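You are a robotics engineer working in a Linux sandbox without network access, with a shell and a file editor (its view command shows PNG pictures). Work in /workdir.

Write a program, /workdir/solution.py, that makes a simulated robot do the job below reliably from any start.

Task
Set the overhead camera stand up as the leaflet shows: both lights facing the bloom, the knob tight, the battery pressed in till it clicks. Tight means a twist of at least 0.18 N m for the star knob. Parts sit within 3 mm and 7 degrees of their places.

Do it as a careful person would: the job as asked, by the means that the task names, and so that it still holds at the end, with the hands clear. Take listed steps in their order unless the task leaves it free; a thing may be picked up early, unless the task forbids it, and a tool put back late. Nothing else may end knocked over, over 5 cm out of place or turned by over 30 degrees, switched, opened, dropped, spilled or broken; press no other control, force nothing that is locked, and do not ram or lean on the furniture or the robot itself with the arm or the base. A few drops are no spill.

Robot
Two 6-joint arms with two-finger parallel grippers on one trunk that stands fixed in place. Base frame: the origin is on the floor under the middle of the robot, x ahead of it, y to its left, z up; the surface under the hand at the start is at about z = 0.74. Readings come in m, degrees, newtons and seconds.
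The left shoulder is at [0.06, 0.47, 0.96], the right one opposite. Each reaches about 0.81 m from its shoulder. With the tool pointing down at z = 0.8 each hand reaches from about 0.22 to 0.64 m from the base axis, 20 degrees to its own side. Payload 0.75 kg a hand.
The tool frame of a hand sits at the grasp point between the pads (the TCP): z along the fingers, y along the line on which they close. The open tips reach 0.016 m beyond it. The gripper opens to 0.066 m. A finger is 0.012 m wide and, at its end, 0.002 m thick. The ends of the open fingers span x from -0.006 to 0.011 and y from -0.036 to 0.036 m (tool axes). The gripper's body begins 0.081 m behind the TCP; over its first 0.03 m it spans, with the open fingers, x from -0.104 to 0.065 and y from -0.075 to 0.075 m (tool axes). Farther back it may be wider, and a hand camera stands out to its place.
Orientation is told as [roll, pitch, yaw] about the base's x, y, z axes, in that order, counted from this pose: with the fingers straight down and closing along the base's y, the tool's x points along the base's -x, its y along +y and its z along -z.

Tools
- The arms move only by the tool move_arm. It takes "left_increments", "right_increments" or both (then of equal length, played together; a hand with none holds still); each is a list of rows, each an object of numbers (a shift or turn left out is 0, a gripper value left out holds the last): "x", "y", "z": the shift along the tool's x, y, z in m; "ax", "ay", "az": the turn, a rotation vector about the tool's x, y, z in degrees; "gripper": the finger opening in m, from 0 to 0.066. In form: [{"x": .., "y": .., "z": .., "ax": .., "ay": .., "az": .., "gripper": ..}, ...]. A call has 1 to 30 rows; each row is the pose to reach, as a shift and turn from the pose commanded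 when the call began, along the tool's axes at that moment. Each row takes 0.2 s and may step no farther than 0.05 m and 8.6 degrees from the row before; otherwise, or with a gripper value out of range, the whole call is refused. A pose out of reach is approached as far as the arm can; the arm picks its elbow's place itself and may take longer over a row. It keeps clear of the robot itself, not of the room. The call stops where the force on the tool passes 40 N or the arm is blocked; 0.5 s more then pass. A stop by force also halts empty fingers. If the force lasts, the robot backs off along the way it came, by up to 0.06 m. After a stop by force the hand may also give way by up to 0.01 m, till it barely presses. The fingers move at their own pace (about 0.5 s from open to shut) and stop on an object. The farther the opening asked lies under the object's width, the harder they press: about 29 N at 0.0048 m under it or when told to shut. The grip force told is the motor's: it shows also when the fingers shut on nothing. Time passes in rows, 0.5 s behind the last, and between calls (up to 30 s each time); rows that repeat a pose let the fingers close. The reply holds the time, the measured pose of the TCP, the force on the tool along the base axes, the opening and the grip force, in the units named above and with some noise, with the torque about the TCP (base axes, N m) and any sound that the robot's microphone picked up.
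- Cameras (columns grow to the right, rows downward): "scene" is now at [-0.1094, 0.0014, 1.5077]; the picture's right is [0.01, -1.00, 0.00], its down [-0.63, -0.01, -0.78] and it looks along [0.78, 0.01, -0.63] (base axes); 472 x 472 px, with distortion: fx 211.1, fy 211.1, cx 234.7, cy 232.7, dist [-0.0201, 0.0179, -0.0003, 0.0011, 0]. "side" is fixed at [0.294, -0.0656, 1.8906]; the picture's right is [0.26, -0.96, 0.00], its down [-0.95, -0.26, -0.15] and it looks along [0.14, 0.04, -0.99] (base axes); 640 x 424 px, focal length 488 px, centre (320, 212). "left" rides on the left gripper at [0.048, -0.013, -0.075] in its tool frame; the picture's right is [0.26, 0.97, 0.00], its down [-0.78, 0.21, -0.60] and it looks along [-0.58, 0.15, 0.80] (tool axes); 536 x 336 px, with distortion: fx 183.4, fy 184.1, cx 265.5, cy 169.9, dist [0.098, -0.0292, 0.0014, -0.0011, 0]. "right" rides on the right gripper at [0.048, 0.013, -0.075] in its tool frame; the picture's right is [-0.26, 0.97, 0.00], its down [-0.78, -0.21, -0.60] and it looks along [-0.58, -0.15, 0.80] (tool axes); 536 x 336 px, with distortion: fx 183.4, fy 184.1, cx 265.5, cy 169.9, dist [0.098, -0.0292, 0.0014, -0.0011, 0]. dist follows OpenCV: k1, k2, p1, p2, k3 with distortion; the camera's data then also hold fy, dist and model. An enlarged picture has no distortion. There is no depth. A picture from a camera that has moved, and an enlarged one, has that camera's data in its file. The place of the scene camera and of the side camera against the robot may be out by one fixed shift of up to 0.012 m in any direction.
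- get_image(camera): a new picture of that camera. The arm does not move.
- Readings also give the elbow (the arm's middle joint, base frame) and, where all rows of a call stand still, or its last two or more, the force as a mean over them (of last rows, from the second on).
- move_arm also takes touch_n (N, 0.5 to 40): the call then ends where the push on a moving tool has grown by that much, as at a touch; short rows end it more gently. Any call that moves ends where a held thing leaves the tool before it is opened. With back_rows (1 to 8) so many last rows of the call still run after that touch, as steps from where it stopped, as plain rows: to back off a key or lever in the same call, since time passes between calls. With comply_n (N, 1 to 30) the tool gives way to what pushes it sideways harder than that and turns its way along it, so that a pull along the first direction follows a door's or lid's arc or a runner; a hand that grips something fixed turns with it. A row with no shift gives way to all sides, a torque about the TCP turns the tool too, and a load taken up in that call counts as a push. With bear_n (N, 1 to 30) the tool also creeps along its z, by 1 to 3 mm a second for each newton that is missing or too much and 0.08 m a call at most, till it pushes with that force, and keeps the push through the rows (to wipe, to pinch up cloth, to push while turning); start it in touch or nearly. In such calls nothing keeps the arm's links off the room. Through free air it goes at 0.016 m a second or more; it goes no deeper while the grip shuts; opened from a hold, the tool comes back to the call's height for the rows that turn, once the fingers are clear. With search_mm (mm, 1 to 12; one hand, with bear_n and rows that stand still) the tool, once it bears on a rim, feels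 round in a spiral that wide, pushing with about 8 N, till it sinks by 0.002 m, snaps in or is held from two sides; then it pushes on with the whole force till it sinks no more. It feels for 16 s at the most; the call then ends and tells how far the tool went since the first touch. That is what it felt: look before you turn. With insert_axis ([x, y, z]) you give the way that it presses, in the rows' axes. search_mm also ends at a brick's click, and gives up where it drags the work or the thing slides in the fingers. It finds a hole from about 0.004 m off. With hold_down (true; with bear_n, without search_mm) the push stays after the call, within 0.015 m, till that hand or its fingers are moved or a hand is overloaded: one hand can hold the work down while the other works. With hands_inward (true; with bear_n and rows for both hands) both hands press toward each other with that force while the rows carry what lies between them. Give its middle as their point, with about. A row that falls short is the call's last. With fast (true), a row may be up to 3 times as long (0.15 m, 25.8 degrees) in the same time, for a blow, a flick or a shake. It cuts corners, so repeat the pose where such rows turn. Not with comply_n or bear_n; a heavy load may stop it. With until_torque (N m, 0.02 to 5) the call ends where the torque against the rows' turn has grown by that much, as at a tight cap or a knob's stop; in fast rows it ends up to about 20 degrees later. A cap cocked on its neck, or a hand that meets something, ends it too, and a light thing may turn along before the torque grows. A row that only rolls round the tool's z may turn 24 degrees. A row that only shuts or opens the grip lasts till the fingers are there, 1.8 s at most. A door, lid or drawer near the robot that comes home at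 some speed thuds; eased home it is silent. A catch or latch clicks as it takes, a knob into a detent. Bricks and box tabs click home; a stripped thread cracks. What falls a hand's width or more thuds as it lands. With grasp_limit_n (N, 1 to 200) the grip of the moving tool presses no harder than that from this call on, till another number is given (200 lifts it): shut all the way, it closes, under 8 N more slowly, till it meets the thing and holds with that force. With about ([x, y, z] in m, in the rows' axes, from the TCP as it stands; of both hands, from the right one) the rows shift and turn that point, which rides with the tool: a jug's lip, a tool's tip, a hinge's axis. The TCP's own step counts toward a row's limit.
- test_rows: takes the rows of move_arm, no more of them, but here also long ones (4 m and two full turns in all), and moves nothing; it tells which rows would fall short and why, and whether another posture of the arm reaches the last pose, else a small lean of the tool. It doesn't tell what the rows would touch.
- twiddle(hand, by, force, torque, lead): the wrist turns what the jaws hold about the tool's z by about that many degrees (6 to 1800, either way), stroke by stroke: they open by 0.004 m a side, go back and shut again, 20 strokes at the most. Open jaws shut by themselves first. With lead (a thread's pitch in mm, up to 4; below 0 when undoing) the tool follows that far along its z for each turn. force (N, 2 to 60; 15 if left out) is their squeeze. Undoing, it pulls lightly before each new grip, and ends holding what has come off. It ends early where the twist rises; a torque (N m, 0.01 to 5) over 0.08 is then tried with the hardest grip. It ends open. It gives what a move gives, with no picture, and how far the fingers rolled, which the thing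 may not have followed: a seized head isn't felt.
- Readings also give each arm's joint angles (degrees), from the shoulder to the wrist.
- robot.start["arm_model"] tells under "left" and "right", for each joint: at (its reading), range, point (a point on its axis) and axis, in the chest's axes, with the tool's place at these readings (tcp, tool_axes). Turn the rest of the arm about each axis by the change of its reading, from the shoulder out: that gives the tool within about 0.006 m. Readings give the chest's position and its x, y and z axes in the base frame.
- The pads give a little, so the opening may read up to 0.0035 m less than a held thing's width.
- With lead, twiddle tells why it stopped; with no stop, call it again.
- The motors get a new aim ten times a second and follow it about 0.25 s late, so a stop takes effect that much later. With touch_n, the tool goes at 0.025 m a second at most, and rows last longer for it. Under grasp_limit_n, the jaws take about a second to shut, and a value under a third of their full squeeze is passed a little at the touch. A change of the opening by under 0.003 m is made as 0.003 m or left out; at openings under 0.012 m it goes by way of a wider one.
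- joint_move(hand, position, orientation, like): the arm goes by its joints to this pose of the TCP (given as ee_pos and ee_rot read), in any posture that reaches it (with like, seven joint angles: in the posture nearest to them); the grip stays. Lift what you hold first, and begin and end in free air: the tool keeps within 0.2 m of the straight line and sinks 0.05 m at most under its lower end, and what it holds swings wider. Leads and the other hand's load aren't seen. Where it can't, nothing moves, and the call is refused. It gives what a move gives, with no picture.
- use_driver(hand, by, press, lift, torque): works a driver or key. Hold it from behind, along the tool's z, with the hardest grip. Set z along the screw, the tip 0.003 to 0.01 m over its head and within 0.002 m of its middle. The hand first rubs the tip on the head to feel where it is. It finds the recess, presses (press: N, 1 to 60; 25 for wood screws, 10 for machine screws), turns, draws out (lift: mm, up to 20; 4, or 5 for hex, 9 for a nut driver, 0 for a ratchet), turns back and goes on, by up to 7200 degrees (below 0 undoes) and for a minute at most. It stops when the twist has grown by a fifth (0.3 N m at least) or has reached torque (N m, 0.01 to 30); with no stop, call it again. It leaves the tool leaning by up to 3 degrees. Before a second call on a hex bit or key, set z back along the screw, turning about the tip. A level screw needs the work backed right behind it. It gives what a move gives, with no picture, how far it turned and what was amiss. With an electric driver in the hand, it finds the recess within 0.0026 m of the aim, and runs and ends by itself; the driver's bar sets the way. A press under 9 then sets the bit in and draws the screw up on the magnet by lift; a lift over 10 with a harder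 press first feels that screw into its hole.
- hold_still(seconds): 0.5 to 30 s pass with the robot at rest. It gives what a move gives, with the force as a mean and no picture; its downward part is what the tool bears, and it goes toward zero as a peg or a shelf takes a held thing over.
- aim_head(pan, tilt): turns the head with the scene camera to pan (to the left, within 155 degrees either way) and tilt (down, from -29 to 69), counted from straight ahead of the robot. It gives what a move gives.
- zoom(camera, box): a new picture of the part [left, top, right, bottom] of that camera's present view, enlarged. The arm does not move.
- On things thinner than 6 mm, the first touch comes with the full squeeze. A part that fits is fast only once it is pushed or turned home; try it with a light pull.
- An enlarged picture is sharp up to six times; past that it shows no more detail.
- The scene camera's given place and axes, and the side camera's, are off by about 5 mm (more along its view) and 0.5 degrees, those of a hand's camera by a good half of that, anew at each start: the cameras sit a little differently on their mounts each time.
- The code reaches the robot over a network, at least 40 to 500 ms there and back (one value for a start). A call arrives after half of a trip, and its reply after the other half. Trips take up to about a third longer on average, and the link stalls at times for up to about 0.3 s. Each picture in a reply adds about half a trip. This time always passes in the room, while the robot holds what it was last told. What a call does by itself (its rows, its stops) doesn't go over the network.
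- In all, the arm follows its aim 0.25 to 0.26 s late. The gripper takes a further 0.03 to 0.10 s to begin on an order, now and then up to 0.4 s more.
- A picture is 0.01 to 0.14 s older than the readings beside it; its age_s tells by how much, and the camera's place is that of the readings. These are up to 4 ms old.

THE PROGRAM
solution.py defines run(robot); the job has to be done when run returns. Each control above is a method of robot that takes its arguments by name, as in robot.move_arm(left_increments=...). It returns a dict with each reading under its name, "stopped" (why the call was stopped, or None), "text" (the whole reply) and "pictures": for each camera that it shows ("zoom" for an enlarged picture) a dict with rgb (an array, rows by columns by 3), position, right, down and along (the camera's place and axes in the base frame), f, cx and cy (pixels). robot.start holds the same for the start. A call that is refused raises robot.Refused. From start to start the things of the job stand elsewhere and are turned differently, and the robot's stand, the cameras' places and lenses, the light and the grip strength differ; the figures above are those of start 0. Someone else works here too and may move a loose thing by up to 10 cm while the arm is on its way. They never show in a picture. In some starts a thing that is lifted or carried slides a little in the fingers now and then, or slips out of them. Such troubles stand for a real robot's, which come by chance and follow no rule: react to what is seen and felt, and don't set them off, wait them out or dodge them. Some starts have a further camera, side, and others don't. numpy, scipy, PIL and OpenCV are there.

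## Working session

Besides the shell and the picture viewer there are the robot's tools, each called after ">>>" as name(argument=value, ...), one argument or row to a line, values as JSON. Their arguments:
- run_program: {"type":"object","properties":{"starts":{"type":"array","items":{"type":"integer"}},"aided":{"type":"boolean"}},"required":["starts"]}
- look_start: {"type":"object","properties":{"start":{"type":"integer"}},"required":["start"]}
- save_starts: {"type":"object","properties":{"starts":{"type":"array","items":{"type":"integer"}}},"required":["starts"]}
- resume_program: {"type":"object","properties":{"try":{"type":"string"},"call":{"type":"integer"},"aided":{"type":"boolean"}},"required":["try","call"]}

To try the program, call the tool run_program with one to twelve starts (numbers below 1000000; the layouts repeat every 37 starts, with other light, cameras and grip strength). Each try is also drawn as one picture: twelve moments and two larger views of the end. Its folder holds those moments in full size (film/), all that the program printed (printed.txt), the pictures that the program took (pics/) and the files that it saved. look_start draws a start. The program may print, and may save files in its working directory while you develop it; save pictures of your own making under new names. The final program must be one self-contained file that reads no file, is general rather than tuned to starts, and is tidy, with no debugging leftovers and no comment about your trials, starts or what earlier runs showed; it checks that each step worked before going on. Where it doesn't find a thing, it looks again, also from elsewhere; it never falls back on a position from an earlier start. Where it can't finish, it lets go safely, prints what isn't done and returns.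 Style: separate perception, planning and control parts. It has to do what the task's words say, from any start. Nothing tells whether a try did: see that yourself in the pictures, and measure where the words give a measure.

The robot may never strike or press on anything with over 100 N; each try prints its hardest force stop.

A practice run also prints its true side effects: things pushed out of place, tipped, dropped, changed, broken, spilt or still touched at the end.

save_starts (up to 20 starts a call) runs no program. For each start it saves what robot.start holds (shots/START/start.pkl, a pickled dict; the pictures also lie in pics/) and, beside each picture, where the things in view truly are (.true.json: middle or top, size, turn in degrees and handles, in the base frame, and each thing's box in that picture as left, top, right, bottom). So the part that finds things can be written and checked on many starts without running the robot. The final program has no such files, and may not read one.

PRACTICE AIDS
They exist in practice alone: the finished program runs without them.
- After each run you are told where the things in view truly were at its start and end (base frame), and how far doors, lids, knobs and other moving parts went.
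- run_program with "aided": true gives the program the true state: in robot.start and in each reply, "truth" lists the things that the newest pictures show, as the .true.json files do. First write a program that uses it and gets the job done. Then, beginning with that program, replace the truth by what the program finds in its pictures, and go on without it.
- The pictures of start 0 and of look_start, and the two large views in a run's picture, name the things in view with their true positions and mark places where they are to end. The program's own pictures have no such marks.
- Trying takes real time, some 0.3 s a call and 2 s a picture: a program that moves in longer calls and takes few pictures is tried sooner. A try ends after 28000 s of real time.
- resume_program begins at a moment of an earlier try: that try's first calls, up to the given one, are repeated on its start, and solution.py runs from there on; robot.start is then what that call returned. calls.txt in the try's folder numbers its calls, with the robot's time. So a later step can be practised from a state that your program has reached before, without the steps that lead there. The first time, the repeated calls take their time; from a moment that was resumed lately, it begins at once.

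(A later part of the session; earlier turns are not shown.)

View /tmp/a.png

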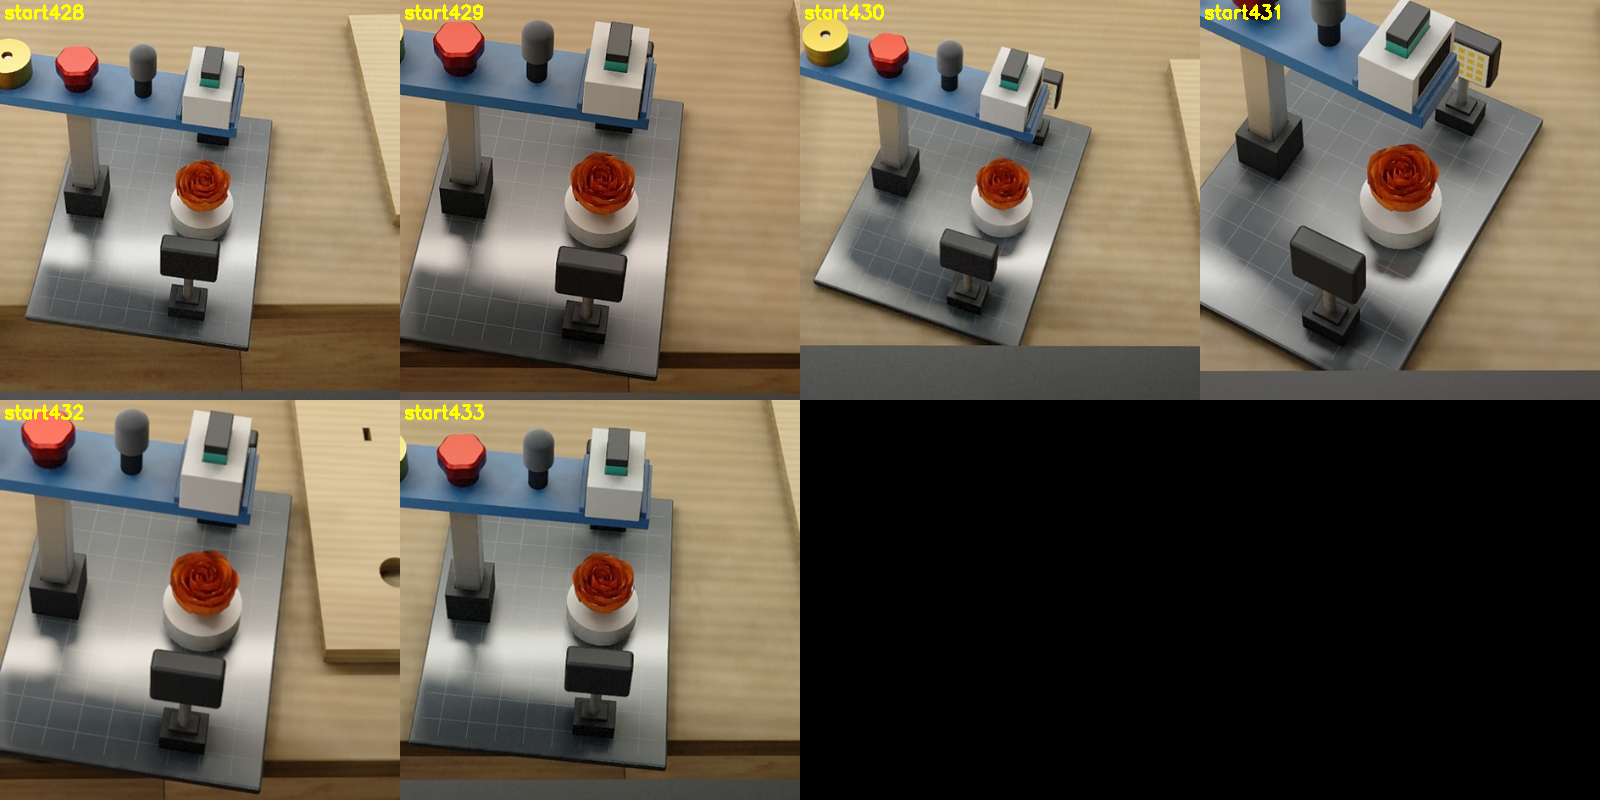

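```bash
cd /workdir && for r in 088_start417 088_start418 088_start427 089_start428 089_start429; do echo "== $r"; tail -170 runs/$r/calls.txt | awk '{printf "%s%s ", ($4=="zoom"?"Z":($4=="move_arm"?"m":$4)), ($4=="zoom"?$1:"")} END{print ""}'; ls runs/$r/pics | tail -70 | grep png | tr '\n' ' '; echo; done; cat dev/whole.py; cat dev/trial.py | head -90; sed -n 2835,2860p solution.py; grep -n "def review" -A25 solution.py; grep -n "def finish" -A22 solution.py | tail -26
```

```text
== 088_start417
Z795 Z796 m m m Z800 m Z802 m Z804 m Z806 m Z808 m m m m m m Z815 Z816 m m Z819 Z820 Z821 Z822 Z823 Z824 m Z826 Z827 Z828 m m m m m Z834 Z835 Z836 m m m m m m m Z844 m Z846 m Z848 m Z850 m Z852 m m m m m Z858 Z859 m m m Z863 Z864 Z865 Z866 Z867 Z868 m Z870 Z871 Z872 m m m m Z877 Z878 Z879 m m m m Z884 Z885 Z886 m m m m Z891 m Z893 m Z895 m m m m m m m m m m Z906 m Z908 m Z910 m m m m m m m m m m Z921 m Z923 m Z925 m m m m m m m m m m Z936 m Z938 m Z940 m m m m m m m m m m Z951 Z952 Z953 m Z955 m m Z958 m Z960 Z961 Z962 Z963 m 
893_zoom.png 901_zoom.png 903_zoom.png 905_zoom.png 907_zoom.png 909_zoom.png 916_zoom.png 917_zoom.png 921_zoom.png 922_zoom.png 923_zoom.png 924_zoom.png 925_zoom.png 926_zoom.png 928_zoom.png 929_zoom.png 930_zoom.png 935_zoom.png 936_zoom.png 937_zoom.png 942_zoom.png 943_zoom.png 944_zoom.png 949_zoom.png 951_zoom.png 953_zoom.png 965_zoom.png 967_zoom.png 969_zoom.png 980_zoom.png 982_zoom.png 984_zoom.png 995_zoom.png 997_zoom.png 999_zoom.png 
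== 088_start418
Z736 m Z738 m Z740 m m m m m m Z747 Z748 m m Z751 Z752 m m m m m m Z759 m Z761 m m Z764 m Z766 m Z768 m m m Z772 Z773 m m m Z777 Z778 Z779 Z780 Z781 Z782 m Z784 Z785 Z786 m m m m m Z792 Z793 Z794 m m m m Z799 Z800 Z801 m m m m Z806 m Z808 m Z810 m m m m m m m m m m Z821 m Z823 m Z825 m m m m m m m m m m Z836 m Z838 m Z840 m m m m m m m m m m Z851 m Z853 m Z855 m m m m m m m m m m Z866 m Z868 m Z870 m m m m m m m m m m Z881 Z882 m Z884 m m Z887 m m m Z891 Z892 Z893 m m m Z897 m m Z900 m m Z903 Z904 m 
839_zoom.png 840_zoom.png 841_zoom.png 847_zoom.png 848_zoom.png 849_zoom.png 854_zoom.png 855_zoom.png 856_zoom.png 861_zoom.png 863_zoom.png 865_zoom.png 877_zoom.png 879_zoom.png 881_zoom.png 892_zoom.png 894_zoom.png 896_zoom.png 907_zoom.png 909_zoom.png 912_zoom.png 923_zoom.png 925_zoom.png 927_zoom.png 938_zoom.png 939_zoom.png 941_zoom.png 944_zoom.png 949_zoom.png 950_zoom.png 951_zoom.png 955_zoom.png 958_zoom.png 961_zoom.png 962_zoom.png 
== 088_start427
m Z657 Z658 Z659 m m m m m Z665 Z666 Z667 m m Z670 m Z672 m Z674 m Z676 m Z678 m m m Z682 Z683 m m m m Z688 Z689 Z690 Z691 Z692 Z693 m Z695 Z696 Z697 m m m Z701 Z702 Z703 m m m m m m m m m Z713 m Z715 m Z717 m Z719 m Z721 m m m Z725 Z726 m m m Z730 Z731 Z732 Z733 Z734 Z735 m Z737 Z738 Z739 m m m m m m Z746 Z747 Z748 m m m m m Z754 Z755 Z756 m m m Z760 m Z762 m Z764 m m m m m m m m m m Z775 m Z777 m Z779 m m m m m m m m m m Z790 Z791 Z792 m Z794 m m Z797 m Z799 Z800 m Z802 m m Z805 m Z807 Z808 m m Z811 m Z813 m m Z816 Z817 m Z819 m m Z822 m Z824 m 
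789_zoom.png 790_zoom.png 792_zoom.png 793_zoom.png 794_zoom.png 801_zoom.png 802_zoom.png 803_zoom.png 809_zoom.png 810_zoom.png 811_zoom.png 815_zoom.png 817_zoom.png 819_zoom.png 831_zoom.png 833_zoom.png 835_zoom.png 846_zoom.png 847_zoom.png 848_zoom.png 850_zoom.png 853_zoom.png 855_zoom.png 856_zoom.png 858_zoom.png 862_zoom.png 864_zoom.png 865_zoom.png 868_zoom.png 870_zoom.png 873_zoom.png 874_zoom.png 876_zoom.png 879_zoom.png 881_zoom.png 
== 089_start428
m m m m m m m Z961 Z962 Z963 m m m m m m m m Z972 m Z974 m m Z977 m Z979 m Z981 m m m m Z986 Z987 m m m Z991 Z992 Z993 Z994 Z995 Z996 m Z998 Z999 Z1000 m m m m m m Z1007 Z1008 Z1009 m m m m m Z1015 Z1016 Z1017 m m m Z1021 m Z1023 m Z1025 m m m m m m m m m m Z1036 m Z1038 m Z1040 m m m m m m m m m m Z1051 m Z1053 m Z1055 m m m m m m m m m m Z1066 m Z1068 m Z1070 m m m m m m m m m m Z1081 m Z1083 m Z1085 m m m m m m m m m m Z1096 Z1097 m Z1099 m m Z1102 m Z1104 Z1105 m Z1107 m m Z1110 m Z1112 Z1113 m m Z1116 m Z1118 m m Z1121 Z1122 m 
900_zoom.png 901_zoom.png 903_zoom.png 904_zoom.png 907_zoom.png 909_zoom.png 914_zoom.png 915_zoom.png 919_zoom.png 920_zoom.png 921_zoom.png 922_zoom.png 923_zoom.png 924_zoom.png 926_zoom.png 927_zoom.png 928_zoom.png 961_zoom.png 962_zoom.png 963_zoom.png 969_zoom.png 970_zoom.png 971_zoom.png 975_zoom.png 977_zoom.png 979_zoom.png 981_zoom.png 983_zoom.png 989_zoom.png 990_zoom.png 995_zoom.png 996_zoom.png 997_zoom.png 998_zoom.png 999_zoom.png 
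== 089_start429
m Z735 Z736 Z737 m m m m m m m m m Z747 Z748 Z749 m m m m m m m m Z758 m Z760 m Z762 m m Z765 m Z767 m m m m Z772 Z773 m m m m Z778 Z779 Z780 Z781 Z782 Z783 m Z785 Z786 Z787 m m m m Z792 Z793 Z794 m m m m Z799 Z800 Z801 m m m Z805 m Z807 m Z809 m m m m m m m m m m Z820 m Z822 m Z824 m m m m m m m m m m Z835 m Z837 m Z839 m m m m m m m m m m Z850 m Z852 m Z854 m m m m m m m m m m Z865 m Z867 m Z869 m m m m m m m m m m Z880 Z881 m Z883 m m Z886 m m m Z890 Z891 Z892 m m m Z896 m Z898 m m Z901 Z902 m 
841_zoom.png 842_zoom.png 843_zoom.png 848_zoom.png 849_zoom.png 850_zoom.png 856_zoom.png 857_zoom.png 858_zoom.png 862_zoom.png 864_zoom.png 866_zoom.png 877_zoom.png 879_zoom.png 881_zoom.png 892_zoom.png 894_zoom.png 896_zoom.png 908_zoom.png 910_zoom.png 912_zoom.png 923_zoom.png 925_zoom.png 927_zoom.png 938_zoom.png 939_zoom.png 941_zoom.png 945_zoom.png 949_zoom.png 950_zoom.png 951_zoom.png 955_zoom.png 957_zoom.png 960_zoom.png 961_zoom.png 
import sys; sys.path.insert(0,'/workdir/dev')
import trial
from trial import *
RESUME='/workdir/runs/053_*/*.pkl'
STOP=None
trial.DUMP|=set()
class Stop(BaseException): pass
def run(robot):
    robot=Rec(robot)
    try: go(robot)
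    except Stop: pass
    except Exception: L('** Error',traceback.format_exc(limit=-4))
def far(robot,path):
    arms=pickle.load(open(path,'rb'))[1]
    return sum(norm(np.delete(robot.start[f'{h}_joint angles'],2)*DEG*d['chain'].signs-d['q']) for h,d in arms.items())
def done(r,c,s,step):
    i=s.bench.steps.index(step); dump(s.worker,f's{i}')
    if i==STOP: raise Stop
def go(robot):
    if robot.start['t']>1:
        path=min(glob.glob(RESUME),key=lambda p:far(robot,p))
        w=restore(robot,path); L('resumed',path); trial.Worker=lambda r:w; j=Job(robot); j.calibrated=True
        if any(s.part for s in w.bench.steps): j.get_ready=lambda:None
    else: j=Job(robot)
    Job.PATIENCE=4
    hook(Job,'get_ready',None,lambda r,c,s:dump(s.worker,'base'))
    hook(Job,'do',None,done)
    L('** left:',[s.name for s in j.run()])
"""dev wrapper: runs the src with logging hooks"""
import resource,glob,sys,time,pickle,traceback,os,functools as _ft
sys.path.insert(0,'/workdir/dev')
for _f in sorted(glob.glob('/workdir/src/[a-z]_*.py')): exec(compile(open(_f).read(),_f,'exec'))
from mont import mont,label
from kin import short
LONG=dict(base='base',plinth='plinth',bloom='bloom',light='light',col='column',boom='boom',knob='knob',cw='counterweight',cam='camera',bat='battery',mic='microphone',B1='parts board',B2='gear board')
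np.set_printoptions(precision=1,suppress=True,linewidth=220)
K6=np.array([1e3]*3+[57.3]*3)
class G: n=0; t=0; log=None; truth={}; t0=time.time(); pic=0; job=None; last=None
def L(*a):
    if G.log is None: G.log=open('log.txt','w')
    print(f'{G.n:4d} {time.time()-G.t0:4.0f}s',*a,file=G.log,flush=True)
class Rec:
    def __init__(s,robot): s.r=robot; s.start=robot.start; s.Refused=robot.Refused; s.calls=open('moves.txt','w')
    def __getattr__(s,name):
        f=getattr(s.r,name)
        def call(**k):
            try: r=f(**k)
            except s.Refused as e: L('REFUSED',name,str(e)[:200]); raise
            G.n+=1
            for t in r.get('truth',[]):
                n=LONG.get(short.get(t['name']))
                if n: G.truth[n]=[u for u in G.truth.get(n,[]) if n=='light' and u[1]==G.n]+[(t,G.n)]
            if 'left_ee_pos' in r:
                G.last=r; h=k.get('hand') or ('left' if 'left_increments' in k else 'right')
                extra=[l for l in r['text'].split('\n') if l and not l.startswith(('stops so far','t:','left_','right_','chest','head',"left joints","right joints"))]
                if extra: L('  !',' '.join(extra)[:230])
                print(G.n,r['t'],name,h,len(k.get(h+'_increments',[])),{a:b for a,b in k.items() if a not in('left_increments','right_increments','position','orientation','like','hand')},r[h+'_ee_pos'],r[h+'_force'],r[h+'_torque'],r[h+'_finger_gap'],r[h+'_grip_force'],file=s.calls,flush=True)
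            return r
        return call
def tr(thing):
    c=G.truth.get(thing.name)
    if not c or thing.pose is None: return ''
    t,n=min(c,key=lambda u:norm(thing.middle-u[0]['centre']))
    return f'[err {(thing.middle-t["centre"])*1e3} tilt {np.arccos(np.clip(thing.pose[2,2],-1,1))/DEG:.0f}/{t["tilt"]}{" old" if G.n-n>6 else ""}]'
def draw(view,items,others=()):
    im=(255*(view.rgb/255.)**0.7).astype('u1')
    for k,(shape,pose) in enumerate(items):
        m=EdgeMatch(view,shape,pose,list(others)+items[:k]+items[k+1:],3)
        for u,v in m.pixels: cv2.circle(im,(int(round(u*16)),int(round(v*16))),11,((0,255,0),(255,0,255),(0,255,255))[k],-1,cv2.LINE_AA,4)
    return im
def save(tag,ims):
    os.makedirs('v',exist_ok=True); ims=[cv2.resize(i,(i.shape[1]*336//i.shape[0],336)) for i in ims]
    cv2.imwrite(f'v/{G.n:04d}_{tag}.jpg',label(np.hstack(ims),f'{G.n} {tag}')[...,::-1],[1,88])
def hook(owner,name,before=None,after=None):
    f=owner[name] if isinstance(owner,dict) else getattr(owner,name)
    @_ft.wraps(f)
    def g(*a,**k):
        c=before(*a,**k) if before else None; t=time.time(); r=f(*a,**k); G.dt=time.time()-t
        if after: after(r,c,*a,**k)
        return r
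    if isinstance(owner,dict): owner[name]=g
    else: setattr(owner,name,g)
def _fe(r,c,views,guesses,others=(),*a,**k): G.fits=(views,r,others)
hook(globals(),'fit_edges',None,_fe)
hook(Evidence,'merit',None,lambda r,c,s,fit:G.__dict__.get('ms',[]).append((r,G.fits)))
DUMP=set()
def _r0(s,views,guesses,widths,focus=None):
    G.ms=[]
    if list(guesses)[0].name in DUMP:
        os.makedirs('d',exist_ok=True); vs=[copy.copy(v) for v in views]
        for v in vs: v.__dict__.pop('palette',None); v.smooth=None
        pickle.dump((vs,guesses,widths,focus,s.bench,{n:G.truth.get(n) for n in [t.name for t in guesses]},sys._getframe(2).f_code.co_name),open(f'd/{G.n:04d}.pkl','wb'))
def _refit(r,c,s,views,guesses,*a,**k):
    m,G.fits=G.ms[0]; b=max(G.ms,key=lambda e:e[0]); n=len(G.ms)
    if b[0]>m+0.15: m,G.fits=b
    if list(guesses)[0].shape.ragged: m,G.fits=G.ms[-1]; n-=1
    G.ms=[]; r=f'{m:.2f}'+('' if r else ' FAIL')+(' REGAIN' if n>1 else '')
    _,fits,others=G.fits; th=list(guesses)
    L('   refit',sys._getframe(2).f_code.co_name,r,*[f'| {t.name} s{f.support:.2f} n{f.count} d{offset(frame(g.pose[:3,:3],apply(g.pose,t.shape.middle)),frame(f.pose[:3,:3],apply(f.pose,t.shape.middle)))*K6}' for t,f,g in zip(th,fits,guesses.values())],tr(th[0]))
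    save(th[0].name.replace(' ',''),[draw(v,[(f.shape,f.pose) for f in fits],others) for v in [v for v in views if v.size[0]!=v.size[1] or len(views)<4][:3]])
hook(Eyes,'refit',_r0,_refit)
def _fp(r,c,views,thing,bench,near=None,*a,**k):
    if near is None: G.searched=getattr(G,'searched',[])+[f'{thing.name[:4]}{r[1]:.1f}']; return
    if r[0] is None: L('   find',thing.name,'NONE'); save('none',[v.rgb for v in views]); return
    T=Thing(thing.name,r[0].pose); L('   find',thing.name,f'{r[1]:.2f} s{r[0].support:.2f} moved {(T.middle-near)*1e3} {G.dt:.1f}s',tr(T)); save('find_'+thing.name,[draw(v,[(T.shape,T.pose)]) for v in views[:3]])
hook(globals(),'find_part',None,_fp)
def _fps(r,c,view,bench,parts):
    L('survey',f'front {bench.front:.3f} wall {bench.wall:.2f}',f'base {bench["base"].pose[:2,3]*1e3} {heading(bench["base"].pose)/DEG:.0f}',[p.name for p in parts if p.pose is None],*getattr(G,'searched',[]),f'{G.dt:.0f}s',f'{resource.getrusage(0).ru_maxrss/1024:.0f}MB'); G.searched=[]
    im=(255*(view.rgb/255.)**0.7).astype('u1')
    for t in bench.things():
        for u,v in EdgeMatch(view,t.shape,t.pose,(),3).pixels: cv2.circle(im,(int(u),int(v)),1,(0,255,0),-1)
    os.makedirs('v',exist_ok=True); cv2.imwrite(f'v/{G.n:04d}_survey.jpg',im[...,::-1])
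hook(globals(),'find_parts',None,_fps)
def _ss(r,c,s,cal,camera,slab):
    v,f,o=G.fits; f=f[0]; e=cal._error(cal.values,*cal.sightings[-1]) if len(cal.sightings)>c else None; cal._hand_out(); G.cal=cal
    G.cl=getattr(G,'cl',[])+[f'{camera[0]}{slab.name[0]}{f.support*10:.0f}'+('-' if e is None else f'/{(e**2).mean():.1f}')]
    if e is None or (e**2).mean()>6: save('cal',[draw(v[0],[(f.shape,f.pose)],o)])
hook(Eyes,'sight_slab',lambda s,cal,*a:len(cal.sightings),_ss)
    def persist(self, task, *arguments):
        for attempt in range(self.PATIENCE):
            try:
                if attempt:
                    self.empty_hands(insist=attempt % 3 == 0)
                    self.survey()
                task(*arguments)
                return True
            except (Setback, ValueError, LookupError, TypeError) as setback:
                print(f'Setback: {setback}.')
        return False

    def finish(self):
        self.empty_hands(insist=True)
        self.worker.park()

    # ---- knowing where things are

    def survey(self):
        """Finds the slabs and all loose parts with the head's camera, the arms being out of the way."""
        self.worker.park()
        for pan in (0, 20, -20, 0):
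            self.eyes.aim_head(pan)
            view = self.eyes.overview()
            if find_slabs(view, self.bench):
                break
2918:    def review(self):
2919-        """Looks over the parts that nothing holds down. One that has left its place is to be fitted again."""
2920-        self.worker.park()
2921-        for step in self.bench.steps:
2922-            if not (step.kind.screwed or step.kind.clicks or self.bench.riders(step.part)):
2923-                last_known = step.part.pose
2924-                if not self.worker.seated(step, self.eyes.joint_views(step, step.part, ['scene'], span=0.15)):
2925-                    step.part.pose = last_known
2926-                    step.done = self.worker.inspect(step)
2927-
2928-    # ---- moving parts about
2929-
2930-    def blockers(self, part, goal, keep_off):
2931-        """The loose parts that have to go before a part can be moved, and the first carry if there are none."""
2932-        blockers = self.bench.burdens(part)
2933-        for height in (0, part.kind.entry + LIFT) if goal is not None else ():
2934-            blockers += self.bench.neighbours(part, moved(goal, height * EZ), 10 * MM)
2935-        if blockers:
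2936-            return blockers, None
2937-        move = Transfer(self.room, part, goal, keep_off, shun=self.failed_grips[part]).plan()
2938-        if move:
2939-            return [], move
2940-        move = Transfer(self.room, part, goal, keep_off, ignore=self.bench.loose()).plan()
2941-        if not move:
2942-            return [], None
2943-        hands = [(hand_with(opening), backed(pose @ move.grip.tool, distance)) for distance in (0, 0.02, APPROACH)
344-        self.skin, self.skin_normals, self.skin_colours = points[outer], normals[outer], colours[outer]
345-        self.cloud = thinned(np.vstack(cloud + [self.skin]), 3.5 * MM)
--
2847:    def finish(self):
2848-        self.empty_hands(insist=True)
2849-        self.worker.park()
2850-
2851-    # ---- knowing where things are
2852-
2853-    def survey(self):
2854-        """Finds the slabs and all loose parts with the head's camera, the arms being out of the way."""
2855-        self.worker.park()
2856-        for pan in (0, 20, -20, 0):
2857-            self.eyes.aim_head(pan)
2858-            view = self.eyes.overview()
2859-            if find_slabs(view, self.bench):
2860-                break
2861-        if any(slab.pose is None for slab in self.bench.slabs.values()):
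2862-            raise Setback('the base or a board does not show')
2863-        find_table(view, self.bench)
2864-        find_parts(view, self.bench, [part for part in self.bench.parts if not part.parent and not self.held(part)])
2865-
2866-    def held(self, part):
2867-        return any(arm.load is part for arm in self.arms.values())
2868-
2869-    def hands_free(self):
```

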